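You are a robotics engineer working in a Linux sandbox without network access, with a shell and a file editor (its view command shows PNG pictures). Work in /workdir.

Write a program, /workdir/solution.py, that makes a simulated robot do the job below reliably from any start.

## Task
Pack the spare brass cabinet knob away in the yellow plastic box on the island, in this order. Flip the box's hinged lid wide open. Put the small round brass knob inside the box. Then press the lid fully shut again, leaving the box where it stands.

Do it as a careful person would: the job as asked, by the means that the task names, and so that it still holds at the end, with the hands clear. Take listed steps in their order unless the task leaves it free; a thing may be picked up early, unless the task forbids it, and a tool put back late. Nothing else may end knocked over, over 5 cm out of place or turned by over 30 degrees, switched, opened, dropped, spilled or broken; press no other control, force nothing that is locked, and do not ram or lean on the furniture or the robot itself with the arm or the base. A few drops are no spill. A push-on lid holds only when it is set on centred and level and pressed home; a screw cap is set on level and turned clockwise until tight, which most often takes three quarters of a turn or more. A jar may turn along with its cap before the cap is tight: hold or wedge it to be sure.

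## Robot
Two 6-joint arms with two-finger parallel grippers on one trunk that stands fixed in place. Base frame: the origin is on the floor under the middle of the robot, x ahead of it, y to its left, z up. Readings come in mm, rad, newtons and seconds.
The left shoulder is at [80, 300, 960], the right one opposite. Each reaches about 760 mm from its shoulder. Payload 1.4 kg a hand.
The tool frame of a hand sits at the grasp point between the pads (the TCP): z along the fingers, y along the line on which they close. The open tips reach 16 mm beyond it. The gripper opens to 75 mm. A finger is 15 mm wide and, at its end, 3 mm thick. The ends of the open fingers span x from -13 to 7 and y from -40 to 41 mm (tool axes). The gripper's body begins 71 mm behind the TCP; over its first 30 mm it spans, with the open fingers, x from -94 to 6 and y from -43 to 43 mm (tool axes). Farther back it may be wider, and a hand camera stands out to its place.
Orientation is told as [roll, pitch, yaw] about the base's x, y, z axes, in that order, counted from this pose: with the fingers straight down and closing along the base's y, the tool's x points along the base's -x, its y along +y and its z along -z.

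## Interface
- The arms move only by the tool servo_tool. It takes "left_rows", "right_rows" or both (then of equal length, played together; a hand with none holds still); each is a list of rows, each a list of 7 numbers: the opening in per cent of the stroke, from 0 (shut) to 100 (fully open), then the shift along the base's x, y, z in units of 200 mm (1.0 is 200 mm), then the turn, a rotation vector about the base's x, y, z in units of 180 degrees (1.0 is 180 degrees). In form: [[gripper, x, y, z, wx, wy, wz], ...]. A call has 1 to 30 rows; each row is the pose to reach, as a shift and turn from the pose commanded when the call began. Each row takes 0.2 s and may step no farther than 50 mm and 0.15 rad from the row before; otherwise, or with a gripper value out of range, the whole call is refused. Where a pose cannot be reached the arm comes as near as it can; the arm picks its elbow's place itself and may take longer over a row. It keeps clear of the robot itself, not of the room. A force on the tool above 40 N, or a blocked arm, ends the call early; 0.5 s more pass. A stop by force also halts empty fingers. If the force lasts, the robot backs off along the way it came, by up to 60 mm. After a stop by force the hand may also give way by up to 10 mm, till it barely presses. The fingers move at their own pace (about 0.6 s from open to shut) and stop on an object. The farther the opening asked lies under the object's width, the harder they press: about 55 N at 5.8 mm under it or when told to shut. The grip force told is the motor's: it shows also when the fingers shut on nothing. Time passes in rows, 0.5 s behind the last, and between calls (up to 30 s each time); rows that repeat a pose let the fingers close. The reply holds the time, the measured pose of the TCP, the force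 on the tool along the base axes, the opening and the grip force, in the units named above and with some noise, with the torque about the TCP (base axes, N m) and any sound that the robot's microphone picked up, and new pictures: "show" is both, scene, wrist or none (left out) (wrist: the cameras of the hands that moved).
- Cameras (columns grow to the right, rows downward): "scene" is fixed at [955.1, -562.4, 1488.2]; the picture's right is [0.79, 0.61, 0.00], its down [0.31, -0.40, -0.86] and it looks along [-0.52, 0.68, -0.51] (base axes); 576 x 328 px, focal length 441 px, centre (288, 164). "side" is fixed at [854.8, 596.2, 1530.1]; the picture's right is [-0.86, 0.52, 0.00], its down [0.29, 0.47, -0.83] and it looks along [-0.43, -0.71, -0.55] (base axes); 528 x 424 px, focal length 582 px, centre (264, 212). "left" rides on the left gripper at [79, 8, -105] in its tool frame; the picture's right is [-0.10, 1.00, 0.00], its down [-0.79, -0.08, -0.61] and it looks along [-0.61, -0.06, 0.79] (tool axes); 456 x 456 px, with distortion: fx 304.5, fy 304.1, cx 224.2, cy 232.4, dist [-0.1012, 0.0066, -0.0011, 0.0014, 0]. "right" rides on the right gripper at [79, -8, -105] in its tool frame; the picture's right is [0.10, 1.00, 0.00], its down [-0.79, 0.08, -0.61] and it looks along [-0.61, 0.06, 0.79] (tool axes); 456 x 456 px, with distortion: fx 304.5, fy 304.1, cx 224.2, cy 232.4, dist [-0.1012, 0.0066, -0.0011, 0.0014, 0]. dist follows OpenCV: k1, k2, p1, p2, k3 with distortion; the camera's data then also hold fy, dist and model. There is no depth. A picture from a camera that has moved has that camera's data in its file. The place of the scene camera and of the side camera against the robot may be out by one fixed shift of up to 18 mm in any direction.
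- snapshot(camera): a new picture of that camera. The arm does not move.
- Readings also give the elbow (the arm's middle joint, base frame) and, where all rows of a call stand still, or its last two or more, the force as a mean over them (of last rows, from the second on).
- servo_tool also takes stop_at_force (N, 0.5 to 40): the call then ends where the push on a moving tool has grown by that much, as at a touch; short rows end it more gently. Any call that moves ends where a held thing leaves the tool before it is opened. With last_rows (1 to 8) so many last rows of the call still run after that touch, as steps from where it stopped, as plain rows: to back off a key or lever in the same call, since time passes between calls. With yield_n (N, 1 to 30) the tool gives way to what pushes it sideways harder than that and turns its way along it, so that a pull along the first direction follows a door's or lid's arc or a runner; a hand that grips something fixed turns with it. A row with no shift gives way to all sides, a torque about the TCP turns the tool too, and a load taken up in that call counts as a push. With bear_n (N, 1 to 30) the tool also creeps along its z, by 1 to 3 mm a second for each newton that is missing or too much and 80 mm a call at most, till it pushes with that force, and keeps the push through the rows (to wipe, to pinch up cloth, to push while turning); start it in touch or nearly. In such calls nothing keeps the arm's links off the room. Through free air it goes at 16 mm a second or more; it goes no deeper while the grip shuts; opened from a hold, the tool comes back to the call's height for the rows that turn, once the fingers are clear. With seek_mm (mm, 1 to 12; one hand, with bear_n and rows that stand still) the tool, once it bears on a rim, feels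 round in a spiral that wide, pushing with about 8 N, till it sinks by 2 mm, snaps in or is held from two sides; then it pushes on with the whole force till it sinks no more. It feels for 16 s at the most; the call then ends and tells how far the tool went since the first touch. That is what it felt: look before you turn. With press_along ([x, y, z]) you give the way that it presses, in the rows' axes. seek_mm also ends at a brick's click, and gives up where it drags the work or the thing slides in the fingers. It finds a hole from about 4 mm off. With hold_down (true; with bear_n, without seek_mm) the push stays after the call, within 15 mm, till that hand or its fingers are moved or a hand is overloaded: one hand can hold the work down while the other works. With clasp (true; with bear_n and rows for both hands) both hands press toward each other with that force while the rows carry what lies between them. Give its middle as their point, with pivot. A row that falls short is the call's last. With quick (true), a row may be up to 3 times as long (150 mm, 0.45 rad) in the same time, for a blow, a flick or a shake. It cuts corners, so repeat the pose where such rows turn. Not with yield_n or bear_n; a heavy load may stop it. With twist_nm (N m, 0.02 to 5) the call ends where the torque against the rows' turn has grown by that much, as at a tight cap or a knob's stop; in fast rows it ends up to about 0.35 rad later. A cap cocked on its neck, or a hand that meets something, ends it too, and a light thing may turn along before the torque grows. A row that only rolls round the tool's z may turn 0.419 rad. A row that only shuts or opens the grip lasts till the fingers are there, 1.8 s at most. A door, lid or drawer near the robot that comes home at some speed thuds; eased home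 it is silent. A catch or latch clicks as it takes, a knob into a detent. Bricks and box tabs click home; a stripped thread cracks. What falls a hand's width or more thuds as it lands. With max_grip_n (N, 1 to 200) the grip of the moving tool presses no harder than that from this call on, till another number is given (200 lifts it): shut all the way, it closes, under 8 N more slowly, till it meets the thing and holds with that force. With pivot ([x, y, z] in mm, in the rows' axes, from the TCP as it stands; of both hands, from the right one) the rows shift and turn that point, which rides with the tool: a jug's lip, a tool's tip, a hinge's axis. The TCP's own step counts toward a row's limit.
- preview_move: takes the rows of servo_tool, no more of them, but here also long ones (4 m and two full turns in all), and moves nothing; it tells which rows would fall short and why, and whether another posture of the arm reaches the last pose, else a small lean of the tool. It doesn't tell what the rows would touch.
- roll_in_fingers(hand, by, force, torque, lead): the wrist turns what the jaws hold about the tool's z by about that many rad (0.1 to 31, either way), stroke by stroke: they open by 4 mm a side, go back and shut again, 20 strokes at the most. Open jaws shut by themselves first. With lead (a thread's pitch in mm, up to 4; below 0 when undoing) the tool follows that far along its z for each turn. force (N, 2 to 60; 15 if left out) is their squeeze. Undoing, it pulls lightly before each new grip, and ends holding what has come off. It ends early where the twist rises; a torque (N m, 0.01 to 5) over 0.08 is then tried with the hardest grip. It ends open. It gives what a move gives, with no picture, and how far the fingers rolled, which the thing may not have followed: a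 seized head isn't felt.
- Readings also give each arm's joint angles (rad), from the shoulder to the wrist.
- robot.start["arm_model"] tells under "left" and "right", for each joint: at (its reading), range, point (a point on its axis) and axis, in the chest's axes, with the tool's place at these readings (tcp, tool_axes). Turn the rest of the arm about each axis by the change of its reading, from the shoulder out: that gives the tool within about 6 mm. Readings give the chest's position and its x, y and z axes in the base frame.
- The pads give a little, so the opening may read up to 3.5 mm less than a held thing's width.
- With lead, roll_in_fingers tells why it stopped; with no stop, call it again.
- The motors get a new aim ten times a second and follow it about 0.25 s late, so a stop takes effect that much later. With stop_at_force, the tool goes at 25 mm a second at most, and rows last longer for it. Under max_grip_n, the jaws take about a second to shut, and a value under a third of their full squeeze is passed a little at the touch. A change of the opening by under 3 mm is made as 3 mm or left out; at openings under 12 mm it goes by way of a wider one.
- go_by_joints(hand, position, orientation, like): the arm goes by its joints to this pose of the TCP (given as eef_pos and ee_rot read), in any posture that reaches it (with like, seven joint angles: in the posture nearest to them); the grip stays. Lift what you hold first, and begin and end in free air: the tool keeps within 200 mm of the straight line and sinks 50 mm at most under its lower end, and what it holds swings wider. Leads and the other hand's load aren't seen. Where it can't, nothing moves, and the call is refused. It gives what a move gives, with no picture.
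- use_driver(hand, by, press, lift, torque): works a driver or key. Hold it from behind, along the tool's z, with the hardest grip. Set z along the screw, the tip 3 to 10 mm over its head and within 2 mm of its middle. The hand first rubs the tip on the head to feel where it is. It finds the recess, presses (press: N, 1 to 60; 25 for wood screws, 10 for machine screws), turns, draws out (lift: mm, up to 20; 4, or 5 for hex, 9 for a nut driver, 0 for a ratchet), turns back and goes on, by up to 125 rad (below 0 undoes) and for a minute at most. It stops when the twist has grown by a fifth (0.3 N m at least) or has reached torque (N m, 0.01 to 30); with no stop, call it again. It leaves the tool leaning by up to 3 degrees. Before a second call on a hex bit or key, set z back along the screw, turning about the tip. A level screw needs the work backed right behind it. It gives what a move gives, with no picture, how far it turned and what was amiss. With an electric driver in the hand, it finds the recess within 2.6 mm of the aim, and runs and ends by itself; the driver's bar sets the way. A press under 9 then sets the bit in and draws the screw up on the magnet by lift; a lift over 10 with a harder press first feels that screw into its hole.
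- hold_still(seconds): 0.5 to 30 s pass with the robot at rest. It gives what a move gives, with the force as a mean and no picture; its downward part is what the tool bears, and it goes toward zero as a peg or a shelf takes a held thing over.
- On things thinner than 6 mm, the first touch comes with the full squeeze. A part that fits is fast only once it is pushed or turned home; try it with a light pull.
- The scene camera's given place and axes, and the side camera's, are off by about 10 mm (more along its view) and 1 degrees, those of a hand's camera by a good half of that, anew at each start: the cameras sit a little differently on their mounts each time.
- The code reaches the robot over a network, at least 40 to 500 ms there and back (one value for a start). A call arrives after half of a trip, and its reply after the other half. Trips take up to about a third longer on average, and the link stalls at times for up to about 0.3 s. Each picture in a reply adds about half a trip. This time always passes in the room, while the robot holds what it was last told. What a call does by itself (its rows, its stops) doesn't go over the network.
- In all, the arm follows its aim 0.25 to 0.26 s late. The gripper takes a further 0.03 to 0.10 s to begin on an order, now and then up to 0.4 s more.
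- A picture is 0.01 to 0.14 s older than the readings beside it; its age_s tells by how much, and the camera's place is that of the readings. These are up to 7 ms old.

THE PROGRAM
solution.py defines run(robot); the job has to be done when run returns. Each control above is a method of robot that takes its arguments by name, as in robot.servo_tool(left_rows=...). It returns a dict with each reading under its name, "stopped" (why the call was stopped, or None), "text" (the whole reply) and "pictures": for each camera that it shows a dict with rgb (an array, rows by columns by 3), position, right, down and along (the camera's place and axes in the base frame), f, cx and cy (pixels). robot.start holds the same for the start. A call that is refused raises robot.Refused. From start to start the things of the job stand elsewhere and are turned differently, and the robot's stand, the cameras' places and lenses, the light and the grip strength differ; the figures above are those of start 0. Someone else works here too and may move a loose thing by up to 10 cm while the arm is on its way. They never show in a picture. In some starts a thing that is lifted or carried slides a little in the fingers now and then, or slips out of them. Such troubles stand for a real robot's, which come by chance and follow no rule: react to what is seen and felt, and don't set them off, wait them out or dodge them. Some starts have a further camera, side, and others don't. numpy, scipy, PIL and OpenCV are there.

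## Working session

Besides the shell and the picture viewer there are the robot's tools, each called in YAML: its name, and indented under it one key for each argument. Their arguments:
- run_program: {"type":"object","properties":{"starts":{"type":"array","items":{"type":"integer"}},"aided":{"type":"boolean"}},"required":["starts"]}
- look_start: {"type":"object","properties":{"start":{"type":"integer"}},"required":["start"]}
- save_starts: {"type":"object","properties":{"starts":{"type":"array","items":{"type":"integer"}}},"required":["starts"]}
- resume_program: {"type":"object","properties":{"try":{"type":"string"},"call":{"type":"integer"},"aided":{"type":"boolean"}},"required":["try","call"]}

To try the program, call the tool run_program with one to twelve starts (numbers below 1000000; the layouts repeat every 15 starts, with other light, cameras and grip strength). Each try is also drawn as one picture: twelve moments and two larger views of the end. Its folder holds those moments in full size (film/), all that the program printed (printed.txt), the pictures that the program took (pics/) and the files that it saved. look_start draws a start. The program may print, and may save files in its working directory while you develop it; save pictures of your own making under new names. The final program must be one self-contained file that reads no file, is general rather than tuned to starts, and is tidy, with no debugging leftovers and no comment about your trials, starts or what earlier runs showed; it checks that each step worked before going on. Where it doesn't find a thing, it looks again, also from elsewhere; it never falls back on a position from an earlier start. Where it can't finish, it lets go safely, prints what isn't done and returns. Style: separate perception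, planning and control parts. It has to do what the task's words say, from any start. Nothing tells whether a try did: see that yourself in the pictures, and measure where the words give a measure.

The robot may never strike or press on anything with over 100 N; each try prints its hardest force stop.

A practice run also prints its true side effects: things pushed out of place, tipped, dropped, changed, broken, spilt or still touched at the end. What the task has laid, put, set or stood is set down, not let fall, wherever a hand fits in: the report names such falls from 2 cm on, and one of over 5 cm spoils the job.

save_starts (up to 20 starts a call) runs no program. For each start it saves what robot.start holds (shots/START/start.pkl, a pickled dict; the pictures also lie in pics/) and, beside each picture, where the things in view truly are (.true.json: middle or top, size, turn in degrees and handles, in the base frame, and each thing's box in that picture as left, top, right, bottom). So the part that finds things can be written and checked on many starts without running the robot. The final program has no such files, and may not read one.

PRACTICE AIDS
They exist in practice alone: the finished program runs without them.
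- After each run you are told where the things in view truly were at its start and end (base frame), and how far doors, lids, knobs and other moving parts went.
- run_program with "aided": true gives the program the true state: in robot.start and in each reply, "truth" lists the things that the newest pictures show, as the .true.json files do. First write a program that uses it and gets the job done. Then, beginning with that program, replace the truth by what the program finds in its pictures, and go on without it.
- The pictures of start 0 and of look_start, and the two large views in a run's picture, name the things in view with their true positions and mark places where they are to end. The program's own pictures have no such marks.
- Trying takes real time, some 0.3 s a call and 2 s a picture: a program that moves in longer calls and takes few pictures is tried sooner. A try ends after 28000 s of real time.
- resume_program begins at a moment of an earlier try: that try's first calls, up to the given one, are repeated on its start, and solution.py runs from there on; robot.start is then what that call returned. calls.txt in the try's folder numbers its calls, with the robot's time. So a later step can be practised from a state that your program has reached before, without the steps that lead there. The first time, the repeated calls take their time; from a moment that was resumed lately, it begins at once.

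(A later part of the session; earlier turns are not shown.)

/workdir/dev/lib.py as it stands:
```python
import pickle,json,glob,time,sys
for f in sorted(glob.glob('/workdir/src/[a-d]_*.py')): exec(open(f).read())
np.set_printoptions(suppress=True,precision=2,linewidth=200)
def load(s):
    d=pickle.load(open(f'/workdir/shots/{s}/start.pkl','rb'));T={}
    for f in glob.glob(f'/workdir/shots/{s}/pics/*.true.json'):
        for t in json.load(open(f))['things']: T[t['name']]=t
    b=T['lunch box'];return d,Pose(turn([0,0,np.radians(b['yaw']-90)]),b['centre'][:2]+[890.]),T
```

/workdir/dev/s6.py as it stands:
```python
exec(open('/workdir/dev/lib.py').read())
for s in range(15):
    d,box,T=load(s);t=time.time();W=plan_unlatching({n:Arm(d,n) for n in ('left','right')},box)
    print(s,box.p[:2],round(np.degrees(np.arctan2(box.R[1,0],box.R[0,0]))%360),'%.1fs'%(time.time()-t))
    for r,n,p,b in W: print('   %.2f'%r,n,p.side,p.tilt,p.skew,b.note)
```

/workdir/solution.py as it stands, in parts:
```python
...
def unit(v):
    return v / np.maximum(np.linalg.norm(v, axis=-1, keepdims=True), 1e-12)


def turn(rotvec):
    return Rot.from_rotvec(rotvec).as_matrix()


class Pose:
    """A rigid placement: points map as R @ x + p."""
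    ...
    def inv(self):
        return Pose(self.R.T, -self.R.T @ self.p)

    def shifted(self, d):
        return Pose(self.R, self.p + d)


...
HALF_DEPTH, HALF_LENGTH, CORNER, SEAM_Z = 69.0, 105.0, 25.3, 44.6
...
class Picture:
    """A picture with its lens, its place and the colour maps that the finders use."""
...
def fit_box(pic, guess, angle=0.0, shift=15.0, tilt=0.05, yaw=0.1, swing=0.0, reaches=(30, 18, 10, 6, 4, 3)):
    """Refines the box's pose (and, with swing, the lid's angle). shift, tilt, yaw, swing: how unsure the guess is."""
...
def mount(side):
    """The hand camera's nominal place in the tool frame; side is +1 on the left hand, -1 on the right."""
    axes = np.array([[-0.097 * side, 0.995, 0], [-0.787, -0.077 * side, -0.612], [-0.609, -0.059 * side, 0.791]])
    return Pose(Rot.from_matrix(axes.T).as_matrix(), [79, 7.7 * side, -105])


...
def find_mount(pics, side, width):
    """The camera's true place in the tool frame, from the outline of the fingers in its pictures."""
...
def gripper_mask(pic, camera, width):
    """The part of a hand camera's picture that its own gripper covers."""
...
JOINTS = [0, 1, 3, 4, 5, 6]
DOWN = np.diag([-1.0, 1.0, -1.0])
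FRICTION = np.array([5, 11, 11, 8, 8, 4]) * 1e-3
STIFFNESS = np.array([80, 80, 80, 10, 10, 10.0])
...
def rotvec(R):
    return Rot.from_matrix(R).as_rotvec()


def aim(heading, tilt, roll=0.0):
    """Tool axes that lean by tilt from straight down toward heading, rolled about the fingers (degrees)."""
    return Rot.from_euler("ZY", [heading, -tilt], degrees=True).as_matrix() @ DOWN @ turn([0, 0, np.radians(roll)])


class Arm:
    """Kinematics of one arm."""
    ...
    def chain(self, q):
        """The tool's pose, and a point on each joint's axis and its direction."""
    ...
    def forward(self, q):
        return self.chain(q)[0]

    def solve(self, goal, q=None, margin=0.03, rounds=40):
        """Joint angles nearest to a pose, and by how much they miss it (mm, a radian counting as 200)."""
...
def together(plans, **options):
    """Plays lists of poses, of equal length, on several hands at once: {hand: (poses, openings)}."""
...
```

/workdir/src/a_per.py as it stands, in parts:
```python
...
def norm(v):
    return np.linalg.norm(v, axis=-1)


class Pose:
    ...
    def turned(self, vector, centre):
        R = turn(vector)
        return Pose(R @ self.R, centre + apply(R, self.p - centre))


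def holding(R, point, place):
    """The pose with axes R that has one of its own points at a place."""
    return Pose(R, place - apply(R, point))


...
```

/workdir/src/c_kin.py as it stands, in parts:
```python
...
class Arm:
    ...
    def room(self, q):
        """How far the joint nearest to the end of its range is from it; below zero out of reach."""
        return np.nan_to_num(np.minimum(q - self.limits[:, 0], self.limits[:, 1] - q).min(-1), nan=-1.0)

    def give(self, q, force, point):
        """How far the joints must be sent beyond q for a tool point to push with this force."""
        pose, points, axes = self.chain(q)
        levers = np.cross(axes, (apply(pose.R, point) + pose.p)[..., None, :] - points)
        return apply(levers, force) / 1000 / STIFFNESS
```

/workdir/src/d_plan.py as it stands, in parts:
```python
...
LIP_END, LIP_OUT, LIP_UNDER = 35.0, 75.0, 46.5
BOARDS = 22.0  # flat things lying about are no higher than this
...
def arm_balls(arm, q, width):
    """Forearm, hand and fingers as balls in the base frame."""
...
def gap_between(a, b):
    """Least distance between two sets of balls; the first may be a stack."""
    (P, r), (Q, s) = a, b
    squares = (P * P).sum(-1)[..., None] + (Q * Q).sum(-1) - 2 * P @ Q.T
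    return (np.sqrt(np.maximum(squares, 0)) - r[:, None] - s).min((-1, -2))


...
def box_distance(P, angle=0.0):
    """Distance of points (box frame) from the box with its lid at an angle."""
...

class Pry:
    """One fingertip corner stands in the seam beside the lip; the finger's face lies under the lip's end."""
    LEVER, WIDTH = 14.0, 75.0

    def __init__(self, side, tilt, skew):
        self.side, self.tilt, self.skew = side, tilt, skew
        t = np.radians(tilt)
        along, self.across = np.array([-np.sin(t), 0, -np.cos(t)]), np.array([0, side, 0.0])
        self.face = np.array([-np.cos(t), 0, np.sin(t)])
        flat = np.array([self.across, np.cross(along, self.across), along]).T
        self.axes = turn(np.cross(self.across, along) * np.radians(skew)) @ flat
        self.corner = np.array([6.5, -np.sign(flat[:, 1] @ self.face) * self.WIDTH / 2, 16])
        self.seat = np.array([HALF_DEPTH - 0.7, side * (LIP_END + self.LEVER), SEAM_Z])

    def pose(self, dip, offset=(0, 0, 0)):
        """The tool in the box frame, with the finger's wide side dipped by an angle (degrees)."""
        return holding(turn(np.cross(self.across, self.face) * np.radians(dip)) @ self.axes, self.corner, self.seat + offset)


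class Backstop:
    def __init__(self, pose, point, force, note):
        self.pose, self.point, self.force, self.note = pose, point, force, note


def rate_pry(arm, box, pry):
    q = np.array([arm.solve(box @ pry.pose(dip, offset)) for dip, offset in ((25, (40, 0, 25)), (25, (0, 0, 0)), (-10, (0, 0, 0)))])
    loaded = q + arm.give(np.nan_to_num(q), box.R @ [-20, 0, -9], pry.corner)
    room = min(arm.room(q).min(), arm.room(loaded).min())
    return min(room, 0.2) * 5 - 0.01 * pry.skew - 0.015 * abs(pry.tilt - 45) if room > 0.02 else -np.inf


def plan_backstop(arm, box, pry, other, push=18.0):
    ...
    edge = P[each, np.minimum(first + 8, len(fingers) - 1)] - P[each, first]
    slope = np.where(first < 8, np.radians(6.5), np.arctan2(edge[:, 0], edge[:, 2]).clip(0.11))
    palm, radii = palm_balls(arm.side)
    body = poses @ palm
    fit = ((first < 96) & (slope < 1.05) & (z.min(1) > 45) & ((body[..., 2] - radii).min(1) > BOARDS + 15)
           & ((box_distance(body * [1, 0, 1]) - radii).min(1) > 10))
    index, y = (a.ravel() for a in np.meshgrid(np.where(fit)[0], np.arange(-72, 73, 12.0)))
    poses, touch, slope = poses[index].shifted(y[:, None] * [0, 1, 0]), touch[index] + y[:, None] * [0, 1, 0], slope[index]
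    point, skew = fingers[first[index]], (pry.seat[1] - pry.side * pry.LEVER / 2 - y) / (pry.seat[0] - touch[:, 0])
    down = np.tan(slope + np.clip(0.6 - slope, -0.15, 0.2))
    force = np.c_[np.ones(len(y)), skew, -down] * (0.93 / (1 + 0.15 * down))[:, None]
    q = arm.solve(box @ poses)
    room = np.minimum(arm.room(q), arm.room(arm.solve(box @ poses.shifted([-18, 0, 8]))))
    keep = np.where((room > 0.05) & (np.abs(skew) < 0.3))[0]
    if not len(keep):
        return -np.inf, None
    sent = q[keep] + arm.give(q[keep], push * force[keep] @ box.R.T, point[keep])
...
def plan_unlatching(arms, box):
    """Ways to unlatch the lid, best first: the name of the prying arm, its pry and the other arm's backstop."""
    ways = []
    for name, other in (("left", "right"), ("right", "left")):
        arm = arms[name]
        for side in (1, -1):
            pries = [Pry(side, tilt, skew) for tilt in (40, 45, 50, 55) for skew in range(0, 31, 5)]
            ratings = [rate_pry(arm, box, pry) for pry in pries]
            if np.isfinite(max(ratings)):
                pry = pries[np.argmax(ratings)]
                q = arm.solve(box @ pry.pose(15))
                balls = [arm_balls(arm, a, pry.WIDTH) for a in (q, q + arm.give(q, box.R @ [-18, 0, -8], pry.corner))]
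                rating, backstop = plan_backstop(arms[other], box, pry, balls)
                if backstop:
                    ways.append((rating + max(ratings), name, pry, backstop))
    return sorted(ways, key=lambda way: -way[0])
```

```bash
cd /workdir; cat > src/e_ctl.py <<'E'


class Stopped(Exception):
    """The robot ended a move early."""


def between(a, b, step, angle):
    """Poses on the straight way from a to b, without a."""
    w = rotvec(b.R @ a.R.T)
    n = int(max(1, np.ceil(norm(b.p - a.p) / step), np.ceil(norm(w) / angle)))
    return [Pose(turn(w * k / n) @ a.R, a.p + (b.p - a.p) * k / n) for k in range(1, n + 1)]


class Hand:
    """One arm. Its soft joints are sent beyond their goal by what friction and the wanted push hold them back."""

    def __init__(self, robot, name):
        self.robot, self.name, self.arm = robot, name, Arm(robot.start, name)
        self.camera, self.opening, self.rows = mount(self.arm.side), 75.0, []
        self.point = np.zeros(3)
        self.read(robot.start)
        self.restart()

    def read(self, reply):
        self.reply, self.q = reply, np.array(reply[self.name + "_joint angles"])[JOINTS]
        self.pose = Pose(Rot.from_euler("xyz", reply[self.name + "_ee_rot"]).as_matrix() @ DOWN, reply[self.name + "_eef_pos"])
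        self.width = reply[self.name + "_gripper_width"]

    def restart(self):
        """Takes the arm's present place as its goal."""
        self.command, self.goal, self.lead, self.force, self.rows = self.pose, self.q, np.zeros(6), np.zeros(3), []

    def step(self, q=None, force=None, opening=None):
        """Queues one row."""
        if q is not None and np.isfinite(q).all():
            q = np.clip(q, *(self.arm.limits + [0.01, -0.01]).T)
            self.lead, self.goal = np.clip(self.lead + 6 * (q - self.goal), -FRICTION, FRICTION), q
        self.force = self.force if force is None else np.asarray(force, float)
        self.opening = self.opening if opening is None else opening
        sent = self.goal + self.lead + self.arm.give(self.goal, self.force, self.point)
        pose = self.arm.forward(np.clip(sent, *(self.arm.limits + [0.005, -0.005]).T))
        self.rows += [(p, self.opening) for p in between(self.rows[-1][0] if self.rows else self.command, pose, 45, 0.14)]
        return self

    def wait(self, rows, opening=None):
        for _ in range(rows):
            self.step(opening=opening)
        return self

    def line(self, pose, step=15.0):
        for between_pose in between(self.arm.forward(self.goal), pose, step, step / 150):
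            self.step(self.arm.solve(between_pose))
        return self

    def swing(self, q):
        """Queues a straight line in the joints that eases in and out."""
        first = self.goal
        n = int(max(norm(self.arm.forward(q).p - self.arm.forward(first).p) / 28, np.abs(q - first).max() / 0.085)) + 2
        for k in range(1, n + 1):
            self.step(first + (q - first) * (1 - np.cos(np.pi * k / n)) / 2)
        return self

    def push(self, force, rows):
        for value in np.linspace(self.force, force, rows + 1)[1:]:
            self.step(force=value)
        return self

    def settle(self, within=1.0, tries=3):
        """Trims the command in free air until the arm reads its goal."""
        for _ in range(tries):
            goal = self.arm.forward(self.goal)
            if norm(goal.p - self.pose.p) < within and norm(rotvec(goal.R @ self.pose.R.T)) < 0.012:
                break
            miss, first = self.goal - self.q, self.lead
            held = self.lead + miss
            lead = np.where((np.abs(miss) > 0.0015) & (held * np.sign(miss) < 0.7 * FRICTION), 0.9 * FRICTION * np.sign(miss), held)
            for self.lead in np.linspace(first, np.clip(lead, -0.04, 0.04), 4)[1:]:
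                self.step()
            play(self)

    def look(self):
        """A picture from this hand's camera, placed by the calibrated mount."""
        pic = Picture(self.robot.snapshot(camera=self.name)["pictures"][self.name])
        pic.place, pic.hidden = self.pose @ self.camera, gripper_mask(pic, self.camera, self.width)
        return pic


def play(*hands, **options):
    """Runs the queued rows of these hands together."""
    while any(hand.rows for hand in hands):
        moving = [hand for hand in hands if hand.rows]
        n, rows = min(max(len(hand.rows) for hand in moving), 30), {}
        for hand in moving:
            part, hand.rows = (hand.rows + hand.rows[-1:] * n)[:n], hand.rows[n:]
            rows[hand.name + "_rows"] = [[float(np.clip(opening / 0.75, 0, 100)), *((pose.p - hand.command.p) / 200).tolist(),
                                          *(rotvec(pose.R @ hand.command.R.T) / np.pi).tolist()] for pose, opening in part]
            hand.command = part[-1][0]
        reply = hands[0].robot.servo_tool(**rows, **options)
        for hand in hands:
            hand.read(reply)
        if reply["stopped"]:
            for hand in hands:
                hand.rows = []
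            for hand in moving:
                hand.restart()
            raise Stopped(reply["stopped"])
E
cat >> src/d_plan.py <<'E'


def clearance(arm, q, width, box, angle, other):
    """How far an arm keeps from the table with what lies on it, the box and the other arm."""
    P, r = arm_balls(arm, q, width)
    table = (P[..., 2] - r).min(-1) - box.p[2] - BOARDS
    return np.minimum(np.minimum(table, (box_distance(box.inv() @ P, angle) - r).min(-1)), gap_between((P, r), other) - 20)


def plan_route(arm, first, last, width, box, angle, other):
    """Joint angles to pass on the way between two postures, chosen so that the arm keeps clear."""
    def raised(q, by):
        pose = arm.forward(q)
        return arm.solve(pose.shifted(by[1] * unit((arm.points[0] - pose.p) * [1, 1, 0]) + [0, 0, by[0]]))

    def rate(route):
        if min(arm.room(q) for q in route[1:]) < 0:
            return -np.inf
        path = np.vstack([np.linspace(a, b, 12) for a, b in zip(route, route[1:])])
        clear = clearance(arm, path, width, box, angle, other)
        travel = np.r_[0, np.cumsum(norm(np.diff(arm.forward(path).p, axis=0)))]
        wanted = np.minimum(np.minimum(clear[0] + 0.2 * travel, clear[-1] + 0.2 * (travel[-1] - travel)), 40)
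        return min((clear - wanted).min() + 3, 0) - 0.004 * travel[-1] - 0.3 * len(route)

    lifts = [None, (50, 0), (100, 0), (100, 80), (170, 50), (170, 160)]
    routes = [[first] + [raised(q, by) for q, by in ((first, a), (last, b)) if by] + [last] for a in lifts for b in lifts]
    return max(routes, key=rate)[1:]


def plan_view(arm, work, width, box, angle, other, target):
    """A posture from which the hand's camera sees a point of the box frame, as like a working pose as can be."""
    q = arm.solve(work)
    change = np.stack(np.meshgrid([0], [0], [0], [0, 0.3, 0.6, 0.9], [-0.4, 0, 0.4], [-0.8, -0.4, 0, 0.4, 0.8]), -1).reshape(-1, 6)
    spots = np.stack(np.meshgrid([-0.3, 0, 0.3], [-0.45, -0.3, -0.15], [1]), -1).reshape(-1, 3)
    spots = np.vstack([unit(spots) * d for d in (210, 250, 300)])
    R = np.repeat(arm.forward(q + change).R, len(spots), 0)
    poses = holding(R, np.tile(mount(arm.side) @ spots, (len(change), 1)), box @ target)
    views = arm.solve(poses)
    keep = arm.room(views) > 0.05
    views, poses = views[keep], poses[keep]
    if not len(views):
        return None
    eye = unit(poses @ mount(arm.side).p - box @ target)
    rating = (0.1 * np.minimum(clearance(arm, views, width, box, angle, other), 35) - norm(views - q)
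              - 3 * np.maximum(0.45 - eye[:, 2], 0) - 3 * np.maximum(eye[:, 2] - 0.85, 0))
    return views[rating.argmax()]
E
cat > dev/xl2.py <<'E'


np.set_printoptions(suppress=True,precision=1,linewidth=200)
def things(r):
    t=r.get('truth') or []
    if isinstance(t,dict): t=t['things']
    return {x['name']:x for x in t}
def tbox(r):
    b=things(r)['lunch box'];return Pose(turn([0,0,np.radians(b['yaw']-90)]),b['centre'][:2]+[890.])
def tr(r):
    T=things(r);o=''
    if 'lunch box' in T: b=T['lunch box'];o+=f" box {b['centre'][0]:.0f},{b['centre'][1]:.0f},{b['centre'][2]:.0f} {b['yaw']:.0f} t{b['tilt']}"
    if 'lunch box lid' in T: o+=f" lid {T['lunch box lid']['now']}"
    return o
def extra(r): return [ln[:200] for ln in r['text'].split('\n') if not ln.startswith(('left_','right_','chest','t:','left joints','right joints'))]
def wrench(H):
    qc=H.arm.solve(H.command);pose,P,A=H.arm.chain(H.q);J=np.cross(A,pose@H.point-P)/1000
    tau=STIFFNESS*(qc-H.q);w=1/(STIFFNESS*FRICTION)
    return np.linalg.lstsq(J*w[:,None],tau*w,rcond=None)[0]
def lead(h): return round(norm(h.command.p-h.pose.p))
def begin(robot):
    hs={n:Hand(robot,n) for n in ('left','right')};L,R=hs.values();L.other,R.other=R,L
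    for h in hs.values(): h.line(Pose(aim(0,20),h.pose.p+[-20,0,130]),30);h.box=tbox(robot.start);h.angle=0
    play(L,R)
    for h in hs.values(): h.camera,q=find_mount([Picture(robot.snapshot(camera=h.name)['pictures'][h.name])],h.arm.side,h.width)
    return hs
def balls(h): return arm_balls(h.arm,h.goal,h.opening)
def go(h,q,opening=None):
    h.opening=h.opening if opening is None else opening
    for v in plan_route(h.arm,h.goal,q,h.opening,h.box,h.angle,balls(h.other)): h.swing(v)
    play(h,h.other)
def see(h,tag='',**k):
    F=fit_box(h.look(),h.box,h.angle,**k)
    if F is None: print(tag,'NO FIT');return
    d=h.box.inv()@F.pose
    print(tag,h.name,'sup %.2f'%F.support,F.count,'sd',F.spread[:3],'moved',d.p,np.degrees(rotvec(d.R)),'ang %.1f'%np.degrees(F.angle))
    if F.support>0.6: h.box=F.pose;h.angle=F.angle
    return F
E
cat > dev/e24.py <<'E'
def run(robot):
    hs=begin(robot);b0=tbox(robot.start)
    _,name,pry,back=plan_unlatching({n:h.arm for n,h in hs.items()},b0)[0];H=hs[name];B=H.other;print(name,pry.side,pry.tilt,pry.skew,back.note)
    H.point,B.point=pry.corner,back.point
    go(B,plan_view(B.arm,B.box@back.pose,0,B.box,0,balls(H),[-20,0,45]),30);see(B,'bview')
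    go(B,B.arm.solve(B.box@back.pose.shifted([-18,0,8])),0)
    B.line(B.box@back.pose.shifted([-6,0,0]),5);play(B,H);B.settle()
    go(H,plan_view(H.arm,H.box@pry.pose(25),75,H.box,0,balls(B),[40,0,45]),75);see(H,'view')
    go(H,H.arm.solve(H.box@pry.pose(25,[40,0,25])));see(H,'near',tilt=0.03,yaw=0.04)
    H.line(H.box@pry.pose(25,[12,0,4]),6);play(H,B);H.settle();see(H,'close',tilt=0.02,yaw=0.02,shift=4,reaches=(10,6,4,3))
    H.line(H.box@pry.pose(25,[8,0,3.5]),3);play(H,B);H.settle(0.7)
    B.line(B.box@back.pose,2);H.line(H.box@pry.pose(25,[0,0,3]),2);play(H,B,show='wrist')
    def show(tag):
        T=H.box.inv()@H.pose;p=T@H.point;dip=np.degrees(rotvec(T.R@pry.axes.T)@np.cross(pry.across,pry.face))
        print(tag,'A',p,'dip %.1f'%dip,'back',B.box.inv()@B.pose@B.point,'F',H.box.R.T@wrench(H),'M',H.box.R.T@H.reply[name+'_wrist_torque']*10,'Fb',B.box.R.T@wrench(B),lead(H),lead(B),tr(H.reply),*extra(H.reply));return p
    show('touch');la=lb=0;sk=back.force[1]/back.force[0]
    for N,D in ((4,2),(8,6),(12,10),(16,10),(17,8)):
        H.push(H.box.R@[-N,-sk*N+la,-D],4);B.push(B.box.R@(back.force*N+[0,lb,0]),4);play(H,B,show='wrist' if N==17 else 'none');p0=show(f'N{N}')
        la=-0.25*(p0[1]-pry.seat[1]);lb=-0.25*((B.box.inv()@B.pose@B.point)[1]-(back.pose@B.point)[1])
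    T0=pry.pose(25,[0,0,1]);c=T0@H.point
    axis=np.array([-pry.side,0,-0.0])
    for k in range(1,14):
        for d in (-0.5,0): H.step(H.arm.solve(H.box@T0.turned(axis*np.radians(3.5*(k+d)),c)))
        play(H,B,show='wrist');p=show(f'tw {3.5*k}')
        if things(H.reply)['lunch box lid']['now']>2.5 or things(H.reply)['lunch box']['tilt']>3 or norm(p-p0)>10: break
    H.push(np.zeros(3),10);B.push(np.zeros(3),10);play(H,B,show='wrist');show('unload')
    B.line(B.pose.shifted(B.box.R@[-18,0,8]));H.line(H.pose.shifted(H.box.R@[25,0,10]),4);play(H,B,show='both');show('end')
E
cat > dev/mk.sh <<'E'
cat src/[a-e]_*.py dev/xl2.py dev/$1.py > solution.py
E
sh dev/mk.sh e24; python -c "
exec(open('/workdir/solution.py').read())
for side in (1,-1):
  pry=Pry(side,45,0);T0=pry.pose(25);c=T0@pry.corner
  for a in (0,15,30): print(side,a,T0.turned(np.array([-side,0,0])*np.radians(a),c)@(pry.corner-[13,0,0]),c)
"
```

```text
1 0 [72.2 37.2 40.7] [68.3 49.  44.6]
1 15 [72.2 36.6 43.9] [68.3 49.  44.6]
1 30 [72.2 36.9 47.1] [68.3 49.  44.6]
-1 0 [ 72.2 -37.2  40.7] [ 68.3 -49.   44.6]
-1 15 [ 72.2 -36.6  43.9] [ 68.3 -49.   44.6]
-1 30 [ 72.2 -36.9  47.1] [ 68.3 -49.   44.6]
```

```bash
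cd /workdir; python - <<'E'
s=open('src/d_plan.py').read()
a=s.index('class Pry:');b=s.index('class Backstop:')
s=s[:a]+'''class Pry:
    """One fingertip corner stands in the seam beside the lip; the finger's face lies under the lip's end."""
    WIDTH = 75.0

    def __init__(self, side, tilt, yaw):
        self.side, self.tilt, self.yaw = side, tilt, yaw
        self.axes = aim(180 + side * yaw, tilt, 90 * side)
        self.corner = np.array([6.5, -np.sign(self.axes[2, 1]) * self.WIDTH / 2, 16])
        self.lever = min(14.0, 3.6 / np.tan(np.radians(yaw)))
        self.seat = np.array([HALF_DEPTH - 0.7, side * (LIP_END + self.lever), SEAM_Z])
        rise = (LIP_OUT - self.seat[0] - self.lever * np.tan(np.radians(yaw))) / np.tan(np.radians(tilt))
        self.dip = np.degrees((rise + 1.0) / self.lever)

    def pose(self, twist=0.0, offset=(0, 0, 0)):
        """The tool in the box frame; twist (degrees) raises the finger's face against the lip."""
        return holding(turn([self.side * np.radians(self.dip - twist), 0, 0]) @ self.axes, self.corner, self.seat + offset)


'''+s[b:]
s=s.replace("arm.solve(box @ pry.pose(dip, offset)) for dip, offset in ((25, (40, 0, 25)), (25, (0, 0, 0)), (-10, (0, 0, 0)))","arm.solve(box @ pry.pose(twist, offset)) for twist, offset in ((0, (40, 0, 25)), (0, (0, 0, 0)), (35, (0, 0, 0)))")
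s=s.replace("min(room, 0.2) * 5 - 0.01 * pry.skew","min(room, 0.1) * 5 - 0.02 * pry.yaw")
s=s.replace("Pry(side, tilt, skew) for tilt in (40, 45, 50, 55) for skew in range(0, 31, 5)","Pry(side, tilt, yaw) for tilt in (40, 45, 50, 55) for yaw in range(9, 25, 3)")
s=s.replace("pry.LEVER","pry.lever")
open('src/d_plan.py','w').write(s)
s=open('dev/e24.py').read()
s=s.replace('pry.pose(25','pry.pose(0').replace('pry.skew','pry.yaw')
s=s.replace("dip=np.degrees(rotvec(T.R@pry.axes.T)@np.cross(pry.across,pry.face))","dip=pry.side*np.degrees(rotvec(T.R@pry.axes.T)[0])")
s=s.replace("((4,2),(8,6),(12,10),(16,10),(17,8))","((4,1.5),(8,3),(12,5),(16,6),(17,7))")
open('dev/e24.py','w').write(s)
E
sed -i 's/p.skew/p.yaw,"L %.1f dip %.0f"%(p.lever,p.dip)/' dev/s6.py; python dev/s6.py | cut -c1-120; sh dev/mk.sh e24; python -c "
exec(open('/workdir/solution.py').read())
for side in (1,-1):
  pry=Pry(side,45,9)
  for a in (0,15,30): T=pry.pose(a);print(side,a,T@pry.corner,T@(pry.corner-[13,0,0]),T@(pry.corner*[1,-1,1]),T@[77,0,-115])
"
```

```text
0 [601.  80.] 127 0.4s
   -0.48 left 1 45 9 L 14.0 dip 22 room 0.41 lead 90 gap 25 slope 6 y 72.0 skew -0.22 z [ 0.6  -0.76 -0.26] x [ 0.72  0.
1 [489. 128.] 202 0.7s
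   0.37 right 1 45 9 L 14.0 dip 22 room 0.29 lead 88 gap 41 slope 6 y 36.0 skew 0.04 z [ 0.05  0.76 -0.64] x [ 0.95 -0.2
   -0.36 right -1 55 9 L 14.0 dip 17 room 0.31 lead 74 gap 20 slope 6 y -48.0 skew 0.04 z [ 0.06  0.82 -0.57] x [ 0.95 -
2 [510.  90.] 92 0.1s
3 [493. 145.] 83 0.1s
4 [440. -30.] 80 0.1s
5 [536.   8.] 238 0.6s
   0.18 right -1 45 9 L 14.0 dip 22 room 0.35 lead 66 gap 32 slope 6 y -48.0 skew 0.04 z [ 0.71  0.61 -0.34] x [ 0.65 -0
   -0.00 right 1 45 9 L 14.0 dip 22 room 0.67 lead 92 gap 43 slope 6 y 12.0 skew 0.22 z [ 0.43  0.75 -0.5 ] x [ 0.9  -0.
6 [515.  65.] 107 0.4s
   -0.20 left 1 45 24 L 8.1 dip 29 room 0.23 lead 58 gap 27 slope 6 y 36.0 skew 0.02 z [ 0.96 -0.14 -0.26] x [ 0.07  0.9
7 [622.  88.] 141 0.5s
   -1.42 left 1 45 9 L 14.0 dip 22 room 0.58 lead 114 gap 21 slope 6 y 72.0 skew -0.22 z [ 0.21 -0.88 -0.42] x [ 0.97  0
8 [454.  -8.] 291 0.1s
9 [531.  29.] 217 0.6s
   0.21 right 1 45 9 L 14.0 dip 22 room 0.49 lead 96 gap 49 slope 6 y 24.0 skew 0.13 z [ 0.26  0.87 -0.42] x [ 0.96 -0.2
   0.01 right -1 45 9 L 14.0 dip 22 room 0.36 lead 73 gap 27 slope 6 y -36.0 skew -0.04 z [ 0.39  0.77 -0.5 ] x [ 0.92 -
10 [520.  82.] 205 0.7s
   0.27 right 1 45 9 L 14.0 dip 22 room 0.41 lead 82 gap 43 slope 6 y 24.0 skew 0.13 z [ 0.16  0.89 -0.42] x [ 0.98 -0.1
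   -0.15 right -1 45 9 L 14.0 dip 22 room 0.41 lead 67 gap 21 slope 6 y -48.0 skew 0.04 z [ 0.16  0.89 -0.42] x [ 0.98 -
11 [516. -68.] 75 0.1s
12 [519. -75.] 279 0.1s
13 [591.  82.] 153 0.4s
   -2.96 left 1 45 9 L 14.0 dip 22 room 0.37 lead 139 gap -8 slope 6 y 60.0 skew -0.13 z [ 0.04 -0.82 -0.57] x [-0.28  0
14 [499. 220.] 239 0.6s
   0.28 right 1 50 9 L 14.0 dip 19 room 0.18 lead 57 gap 48 slope 6 y 12.0 skew 0.22 z [ 0.6   0.73 -0.34] x [ 0.77 -0.6
   0.23 right -1 45 9 L 14.0 dip 22 room 0.14 lead 53 gap 34 slope 6 y -36.0 skew -0.04 z [ 0.55  0.67 -0.5 ] x [ 0.83 -
1 0 [68.3 49.  44.6] [66.3 60.9 49.5] [15.9 21.1 90.5] [144.6 -51.3 132.1]
1 15 [68.3 49.  44.6] [66.3 61.7 46.3] [15.9 33.9 96.1] [144.6 -25.2 155.1]
1 30 [68.3 49.  44.6] [66.3 61.7 42.9] [15.9 47.8 98.3] [144.6   5.9 170.5]
-1 0 [ 68.3 -49.   44.6] [ 66.3 -60.9  49.5] [ 15.9 -21.1  90.5] [144.6  51.3 132.1]
-1 15 [ 68.3 -49.   44.6] [ 66.3 -61.7  46.3] [ 15.9 -33.9  96.1] [144.6  25.2 155.1]
-1 30 [ 68.3 -49.   44.6] [ 66.3 -61.7  42.9] [ 15.9 -47.8  98.3] [144.6  -5.9 170.5]
```

```bash
cd /workdir; sed -i 's/aim(180 + side \* yaw, tilt, 90 \* side)/aim(180 + side * yaw, tilt, -90 * side)/' src/d_plan.py; python dev/s6.py | cut -c1-120; sh dev/mk.sh e24; python -c "
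exec(open('/workdir/solution.py').read())
for side in (1,):
  pry=Pry(side,45,9)
  for a in (0,15,30): T=pry.pose(a);print(side,a,T@pry.corner,T@(pry.corner-[13,0,0]),T@(pry.corner*[1,-1,1]),T@[77,0,-115])
"
```

```text
0 [601.  80.] 127 0.3s
   -0.21 left 1 45 9 L 14.0 dip 22 room 0.47 lead 88 gap 34 slope 6 y 72.0 skew -0.22 z [ 0.58 -0.74 -0.34] x [ 0.79  0.
1 [489. 128.] 202 0.4s
   -0.54 right 1 45 9 L 14.0 dip 22 room 0.35 lead 85 gap 11 slope 7 y 48.0 skew -0.04 z [ 0.05  0.71 -0.71] x [0.74 0.4
2 [510.  90.] 92 0.3s
   0.62 left 1 50 15 L 13.4 dip 15 room 0.41 lead 41 gap 50 slope 6 y 48.0 skew -0.05 z [ 0.94 -0.02 -0.34] x [-0.07  0.
3 [493. 145.] 83 0.1s
4 [440. -30.] 80 0.4s
   0.78 left 1 45 15 L 13.4 dip 17 room 0.50 lead 18 gap 55 slope 6 y 48.0 skew -0.05 z [ 0.9  -0.07 -0.42] x [ 0.08  1.
5 [536.   8.] 238 0.3s
   0.44 right -1 45 9 L 14.0 dip 22 room 0.69 lead 90 gap 51 slope 6 y -60.0 skew 0.13 z [ 0.29  0.82 -0.5 ] x [ 0.95 -0
6 [515.  65.] 107 0.3s
   0.69 left 1 45 9 L 14.0 dip 22 room 0.62 lead 67 gap 49 slope 6 y 48.0 skew -0.04 z [ 0.74 -0.58 -0.34] x [ 0.62  0.7
7 [622.  88.] 141 0.2s
   -0.74 left 1 45 9 L 14.0 dip 22 room 0.58 lead 114 gap 43 slope 6 y 72.0 skew -0.22 z [ 0.21 -0.88 -0.42] x [ 0.97  0
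8 [454.  -8.] 291 0.1s
9 [531.  29.] 217 0.5s
   0.34 right -1 45 9 L 14.0 dip 22 room 0.16 lead 84 gap 40 slope 6 y -48.0 skew 0.04 z [ 0.32  0.63 -0.71] x [0.32 0.6
   -0.64 right 1 45 9 L 14.0 dip 22 room 0.49 lead 98 gap 17 slope 6 y 36.0 skew 0.04 z [ 0.26  0.87 -0.42] x [ 0.96 -0.
10 [520.  82.] 205 0.4s
   -0.42 right 1 45 9 L 14.0 dip 22 room 0.41 lead 82 gap 20 slope 6 y 24.0 skew 0.13 z [ 0.16  0.89 -0.42] x [ 0.98 -0.
11 [516. -68.] 75 0.1s
12 [519. -75.] 279 0.1s
13 [591.  82.] 153 0.4s
   -2.03 left 1 45 9 L 14.0 dip 22 room 0.37 lead 139 gap 23 slope 6 y 60.0 skew -0.13 z [ 0.04 -0.82 -0.57] x [-0.28  0
14 [499. 220.] 239 0.4s
   0.41 right -1 45 9 L 14.0 dip 22 room 0.24 lead 59 gap 45 slope 6 y -60.0 skew 0.13 z [ 0.49  0.59 -0.64] x [0.41 0.5
1 0 [68.3 49.  44.6] [70.3 37.1 39.7] [15.9 21.1 90.5] [122.6  77.4 185.3]
1 15 [68.3 49.  44.6] [70.3 36.3 42.9] [15.9 33.9 96.1] [122.6 112.9 173.1]
1 30 [68.3 49.  44.6] [70.3 36.3 46.3] [15.9 47.8 98.3] [122.6 144.  152.2]
```

run_program:
  starts: [4,6,5]
  aided: true

```text
start 4: the program ran to its end; ended at 53 s after 40 calls; force stops 0; side effects: none; picture: runs/027_start4/film.png
truly, at the start (base frame, mm): lunch box lid middle [440.0, -27.0, 957.0], turned to -0.0 degrees (shut 0.0, open 105.0); brass cabinet knob middle [570.0, -206.0, 903.0], turned 2.0 degrees; lunch box middle [440.0, -30.0, 911.0], turned 170.0 degrees; shelf edge with loose banding middle [710.0, 350.0, 899.0], turned 90.0 degrees; undrilled drawer front middle [740.0, -320.0, 899.0], turned 88.0 degrees
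truly, at the end (base frame, mm): lunch box lid middle [440.0, -30.0, 957.0], turned to -0.0 degrees (shut 0.0, open 105.0); brass cabinet knob middle [570.0, -206.0, 903.0], turned 2.0 degrees; lunch box middle [439.0, -32.0, 912.0], turned 170.0 degrees; patched filler panel middle [740.0, 30.0, 899.0], turned 92.0 degrees; undrilled drawer front middle [740.0, -320.0, 899.0], turned 88.0 degrees; shelf edge with loose banding middle [710.0, 350.0, 899.0], turned 90.0 degrees
truly, parts that move: lunch box lid turns from 0 (shut) to 105 (open) degrees: -0 at the start, -0 to -0 on the way, -0 at the end
p 17.6 back [-65.9  48.9  52. ] F [-6.4  0.  -1.9] M [ 0.7 -2.4 -1.4] Fb [ 5.9 -0.6 -1.4] 20 6  box 440,-32,912 170 t0 lid -0.0
N12 A [61.9 50.5 43.7] dip 17.5 back [-66.1  48.2  49.8] F [-10.1   0.2  -3.7] M [ 0.4 -3.7 -2.1] Fb [ 8.8 -0.3 -1.9] 31 11  box 440,-32,912 170 t0 lid 0.0
N16 A [60.9 51.  44.1] dip 17.5 back [-66.2  47.6  47.8] F [-13.7   0.3  -4.3] M [ 0.7 -5.  -2.9] Fb [12.3 -0.2 -2.8] 42 15  box 440,-32,912 170 t0 lid 0.0
N17 A [60.7 50.9 43.9] dip 17.6 back [-66.2  47.4  46.4] F [-14.7   0.3  -5.3] M [ 0.6 -6.6 -2.8] Fb [12.   0.4 -3. ] 44 17  box 440,-32,912 170 t0 lid 0.0
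tw 3.5 A [60.6 50.6 43.7] dip 14.8 back [-66.2  47.4  46.4] F [-15.3  -0.2  -6.2] M [ 0.5 -6.  -2.2] Fb [12.   0.4 -3. ] 45 17  box 440,-32,912 170 t0 lid 0.0
tw 7.0 A [60.  50.3 43.5] dip 11.2 back [-66.2  47.4  46. ] F [-15.2   0.4  -6.7] M [ 1.7 -5.  -2.3] Fb [12.   0.4 -2.9] 45 17  box 440,-33,912 171 t0 lid 0.0
tw 10.5 A [60.1 50.2 43.1] dip 7.6 back [-66.2  47.4  46. ] F [-15.    0.3  -6.5] M [ 1.3 -5.5 -2.3] Fb [11.9  0.4 -3. ] 46 17  box 440,-33,912 171 t0 lid 0.0
tw 14.0 A [60.1 50.2 43. ] dip 4.0 back [-66.2  47.4  46. ] F [-15.    0.3  -6.7] M [ 1.6 -4.7 -2.2] Fb [11.9  0.4 -3. ] 46 17  box 440,-33,912 171 t0 lid 0.0
tw 17.5 A [59.9 50.1 42.6] dip 0.6 back [-66.2  47.4  46. ] F [-15.    0.4  -6.9] M [ 0.6 -4.5 -1.4] Fb [11.9  0.4 -3. ] 47 17  box 440,-33,912 171 t0 lid 0.0
tw 21.0 A [60.  50.  42.7] dip -2.9 back [-66.2  47.4  46. ] F [-14.7   0.5  -6.7] M [ 1.  -5.2 -1.1] Fb [11.9  0.4 -2.9] 49 17  box 440,-33,912 171 t0 lid 0.0
tw 24.5 A [60.  49.8 42.6] dip -6.7 back [-66.2  47.5  46. ] F [-14.6   0.7  -6.6] M [ 1.  -4.7 -1. ] Fb [11.9  0.4 -2.9] 50 17  box 440,-33,912 171 t0 lid 0.0
tw 28.0 A [59.7 49.6 42.3] dip -10.4 back [-66.3  47.5  46. ] F [-14.4   0.9  -6.3] M [-0.5 -4.4 -1.3] Fb [11.9  0.4 -2.9] 51 17  box 440,-33,912 171 t0 lid 0.0
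tw 31.5 A [60.  53.4 42. ] dip -13.2 back [-66.3  47.4  46. ] F [-14.8   0.4  -6.3] M [-1.5 -6.2  0.1] Fb [11.8  0.5 -3. ] 51 17  box 440,-32,912 171 t0 lid 0.0
tw 35.0 A [60.1 61.5 41.6] dip -14.7 back [-66.3  47.4  46. ] F [-15.8  -1.   -7. ] M [ 1.2 -6.  -0. ] Fb [11.8  0.5 -3. ] 49 17  box 440,-32,912 171 t0 lid 0.0
unload A [67.6 51.5 41.3] dip -17.2 back [-67.3  49.8  49. ] F [ 0.3 -0.1  0.5] M [-0.2  0.3  0.5] Fb [-0.6 -0.   1.5] 5 4  box 439,-32,912 170 t0 lid -0.0
end A [92.6 50.3 51.4] dip -17.3 back [-85.7  49.1  60.8] F [1.7 1.  2. ] M [-0.4 -0.6  0.8] Fb [-1.2 -0.3  0.8] 8 3  box 439,-32,912 170 t0 lid -0.0

start 6: the program ran to its end; ended at 56 s after 42 calls; force stops 0; side effects: none; picture: runs/027_start6/film.png
truly, at the start (base frame, mm): lunch box lid middle [514.0, 68.0, 957.0], turned to -0.0 degrees (shut 0.0, open 105.0); brass cabinet knob middle [486.0, -128.0, 903.0], turned 54.0 degrees; lunch box middle [515.0, 65.0, 911.0], turned -163.0 degrees; shelf edge with loose banding middle [710.0, 300.0, 899.0], turned 90.0 degrees; undrilled drawer front middle [740.0, -370.0, 899.0], turned 88.0 degrees
truly, at the end (base frame, mm): lunch box lid middle [517.0, 66.0, 957.0], turned to -0.0 degrees (shut 0.0, open 105.0); brass cabinet knob middle [486.0, -128.0, 903.0], turned 54.0 degrees; lunch box middle [518.0, 63.0, 912.0], turned -164.0 degrees; patched filler panel middle [740.0, -20.0, 899.0], turned 92.0 degrees; shelf edge with loose banding middle [710.0, 300.0, 899.0], turned 90.0 degrees; cabinet bar pull middle [880.0, 0.0, 896.0], turned 90.0 degrees; undrilled drawer front middle [740.0, -370.0, 899.0], turned 88.0 degrees; cabinet bar pull middle [925.0, 0.0, 896.0], turned 93.0 degrees
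truly, parts that move: lunch box lid turns from 0 (shut) to 105 (open) degrees: -0 at the start, -0 to 0.3 on the way, -0 at the end
 [-63.   51.4  53.4] F [-10.7   0.9  -4.3] M [ 1.  -3.8 -2.3] Fb [ 9.7 -0.9 -1.9] 27 37  box 518,63,912 -164 t0 lid -0.0
N16 A [62.1 47.6 45.7] dip 21.9 back [-61.9  51.6  53.8] F [-14.1   1.   -5.2] M [ 0.1 -4.3 -2.9] Fb [12.9 -1.1 -3. ] 36 49  box 518,63,912 -164 t0 lid -0.0
N17 A [62.  47.6 45.5] dip 21.8 back [-61.8  51.6  52.8] F [-15.1   1.   -6.2] M [ 0.5 -7.  -3.5] Fb [13.7 -0.9 -3.4] 37 52  box 518,63,912 -164 t0 lid -0.0
tw 3.5 A [61.9 47.8 45.5] dip 18.8 back [-61.8  51.7  52.6] F [-15.4   1.5  -7.4] M [ 1.8 -5.6 -2.8] Fb [13.7 -1.  -3.3] 38 52  box 518,63,912 -164 t0 lid -0.0
tw 7.0 A [61.9 48.2 45.2] dip 15.5 back [-61.8  51.7  52.7] F [-15.6   1.4  -7.5] M [ 1.3 -6.2 -2.9] Fb [13.7 -1.  -3.3] 38 52  box 518,63,912 -164 t0 lid -0.0
tw 10.5 A [62.  48.4 44.6] dip 12.0 back [-61.8  51.6  52.7] F [-15.6   1.3  -7.3] M [ 1.3 -6.6 -2. ] Fb [13.7 -1.  -3.3] 39 52  box 518,63,912 -164 t0 lid -0.0
tw 14.0 A [61.9 48.9 44.1] dip 8.6 back [-61.7  51.6  52.7] F [-15.5   0.9  -6.6] M [ 1.6 -5.9 -2. ] Fb [13.7 -1.  -3.3] 40 52  box 518,63,912 -164 t0 lid -0.0
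tw 17.5 A [61.7 48.8 43.2] dip 5.0 back [-61.6  51.7  52.7] F [-14.9   1.2  -6.9] M [ 1.9 -5.2 -2.8] Fb [13.7 -1.  -3.3] 41 52  box 518,63,912 -164 t0 lid 0.0
tw 21.0 A [61.6 49.1 43.3] dip 2.1 back [-61.6  51.7  52.7] F [-14.9   0.9  -7.4] M [ 2.6 -6.  -1.3] Fb [13.7 -1.  -3.3] 42 52  box 518,63,912 -164 t0 lid 0.1
tw 24.5 A [61.5 49.1 43.1] dip -1.3 back [-61.5  51.5  52.7] F [-14.6   0.9  -7.2] M [ 0.5 -5.5  0.5] Fb [13.7 -1.  -3.3] 44 52  box 518,63,912 -164 t0 lid 0.3
tw 28.0 A [61.1 49.7 43.7] dip -5.4 back [-61.7  51.5  52.7] F [-14.9   1.1  -6.7] M [ 1.3 -6.5 -0.9] Fb [13.7 -1.  -3.3] 44 52  box 518,63,912 -164 t0 lid 0.0
tw 31.5 A [61.1 50.  43.9] dip -8.9 back [-61.7  51.5  52.7] F [-14.5   1.2  -6.1] M [ 1.2 -6.1 -1.4] Fb [13.7 -1.  -3.3] 45 52  box 518,63,912 -164 t0 lid 0.0
tw 35.0 A [61.  52.5 43.8] dip -11.9 back [-61.7  51.5  52.8] F [-14.6   0.9  -5.8] M [-0.7 -6.5  0.6] Fb [13.7 -1.  -3.3] 45 52  box 518,63,912 -164 t0 lid 0.0
tw 38.5 A [61.4 61.5 43.9] dip -13.5 back [-61.7  51.5  52.8] F [-15.8  -0.4  -6.9] M [ 1.4 -7.3  0.3] Fb [13.7 -1.  -3.3] 42 52  box 518,63,912 -164 t0 lid 0.0
unload A [67.5 52.1 42.8] dip -15.9 back [-66.5  48.9  55.4] F [ 0.4 -0.3  0.6] M [ 0.4  0.1 -0.2] Fb [0.1 0.  0.9] 4 7  box 518,63,912 -164 t0 lid -0.0
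end A [93.9 53.  49.8] dip -15.4 back [-85.1  48.8  62.1] F [1.6 0.6 1.7] M [-1.1 -0.1  1.1] Fb [-0.8  0.9  0.5] 4 10  box 518,63,912 -164 t0 lid -0.0

start 5: the program ran to its end; ended at 72 s after 41 calls; force stops 0; side effects: none; picture: runs/027_start5/film.png
truly, at the start (base frame, mm): lunch box lid middle [535.0, 6.0, 957.0], turned to -0.0 degrees (shut 0.0, open 105.0); brass cabinet knob middle [534.0, -195.0, 903.0], turned -131.0 degrees; lunch box middle [536.0, 8.0, 911.0], turned -32.0 degrees
truly, at the end (base frame, mm): lunch box lid middle [534.0, 13.0, 960.0], turned to 2.6 degrees (shut 0.0, open 105.0); brass cabinet knob middle [534.0, -195.0, 903.0], turned -131.0 degrees; lunch box middle [535.0, 15.0, 912.0], turned -28.0 degrees; patched filler panel middle [790.0, 30.0, 899.0], turned 92.0 degrees; shelf edge with loose banding middle [760.0, 350.0, 899.0], turned 90.0 degrees; cabinet bar pull middle [930.0, 50.0, 896.0], turned 90.0 degrees
truly, parts that move: lunch box lid turns from 0 (shut) to 105 (open) degrees: -0 at the start, -0 to 2.7 on the way, 2.6 at the end
-1.4  -5.8] M [-1.2 -4.8  2.7] Fb [12.9  0.7 -3.6] 33 74  box 536,12,912 -30 t0 lid -0.0
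N17 A [ 64.2 -51.1  46.1] dip 22.5 back [-59.9 -62.1  52.1] F [-15.5  -1.5  -6.8] M [-1.2 -5.6  3. ] Fb [13.8  0.7 -3.8] 35 78  box 536,12,912 -30 t0 lid -0.0
tw 3.5 A [ 63.7 -50.5  45.6] dip 19.2 back [-60.3 -63.9  48.9] F [-15.8  -1.3  -7.4] M [-1.3 -6.3  2.7] Fb [14.1  1.4 -3.5] 34 78  box 536,14,912 -28 t0 lid -0.0
tw 7.0 A [ 63.5 -50.6  45.3] dip 15.8 back [-60.4 -63.9  48.9] F [-15.6  -1.3  -7.4] M [-0.9 -5.9  2.7] Fb [14.1  1.5 -3.5] 35 78  box 536,14,912 -28 t0 lid -0.0
tw 10.5 A [ 63.6 -50.9  44.5] dip 12.1 back [-60.4 -63.9  48.9] F [-15.1  -1.3  -6.7] M [-1.5 -6.1  2.2] Fb [14.1  1.5 -3.5] 37 78  box 536,14,912 -28 t0 lid 0.0
tw 14.0 A [ 63.7 -50.9  44. ] dip 9.0 back [-60.4 -63.9  48.9] F [-15.3  -1.2  -7.3] M [-2.3 -6.7  2.2] Fb [14.1  1.5 -3.5] 40 78  box 536,14,912 -28 t0 lid 0.1
tw 17.5 A [ 63.8 -51.1  43.6] dip 5.7 back [-60.5 -64.   48.9] F [-15.2  -1.1  -7.2] M [-2.3 -5.7  1.7] Fb [14.1  1.5 -3.5] 42 78  box 536,14,912 -28 t0 lid 0.1
tw 21.0 A [ 64.3 -51.2  43.1] dip 2.5 back [-60.5 -64.   48.8] F [-15.5  -1.   -7.2] M [-2.6 -5.7  1.6] Fb [14.1  1.5 -3.5] 45 78  box 536,14,912 -28 t0 lid 0.2
tw 24.5 A [ 64.2 -51.   42.6] dip -0.9 back [-60.5 -63.9  48.8] F [-15.7  -0.9  -7.1] M [-2.5 -5.8  0.8] Fb [14.1  1.5 -3.5] 47 78  box 536,14,912 -28 t0 lid 0.4
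tw 28.0 A [ 64.5 -50.9  42.2] dip -4.4 back [-60.5 -63.9  48.8] F [-15.5  -1.   -6.8] M [-2.1 -6.6  1.3] Fb [14.1  1.5 -3.5] 50 78  box 536,14,912 -28 t0 lid 0.5
tw 31.5 A [ 64.4 -50.6  41.7] dip -8.1 back [-60.6 -63.9  48.8] F [-14.8  -1.2  -6.3] M [-1.5 -5.7  0.4] Fb [14.1  1.4 -3.4] 52 78  box 536,14,912 -28 t0 lid 0.7
tw 35.0 A [ 64.4 -50.8  40.7] dip -11.8 back [-60.6 -63.9  48.7] F [-14.1  -1.4  -5.4] M [-1.5 -6.6  0.2] Fb [14.1  1.5 -3.3] 54 78  box 536,14,912 -28 t0 lid 0.9
tw 38.5 A [ 64.5 -50.6  40.5] dip -15.2 back [-60.6 -63.9  48.6] F [-14.3  -1.4  -5.3] M [-0.3 -6.3 -1. ] Fb [14.1  1.5 -3.3] 57 78  box 536,14,912 -28 t0 lid 1.2
tw 42.0 A [ 63.3 -51.4  41.8] dip -19.0 back [-60.5 -64.4  47.8] F [-13.3  -1.9  -4.2] M [-0.2 -6.5 -0.1] Fb [14.1  1.6 -3.2] 57 78  box 535,15,912 -28 t0 lid 2.7
unload A [ 68.  -48.4  41.7] dip -20.3 back [-67.2 -59.5  53.5] F [ 1.9 -0.8  2. ] M [0.6 0.6 0.1] Fb [ 0.  -1.6  0.6] 6 6  box 535,15,912 -28 t0 lid 2.6
end A [ 93.7 -49.   49.5] dip -20.0 back [-85.5 -59.8  63.4] F [ 2.1 -0.4  2. ] M [ 0.2  0.1 -0.8] Fb [-0.1 -1.  -0. ] 4 4  box 535,15,912 -28 t0 lid 2.6
```

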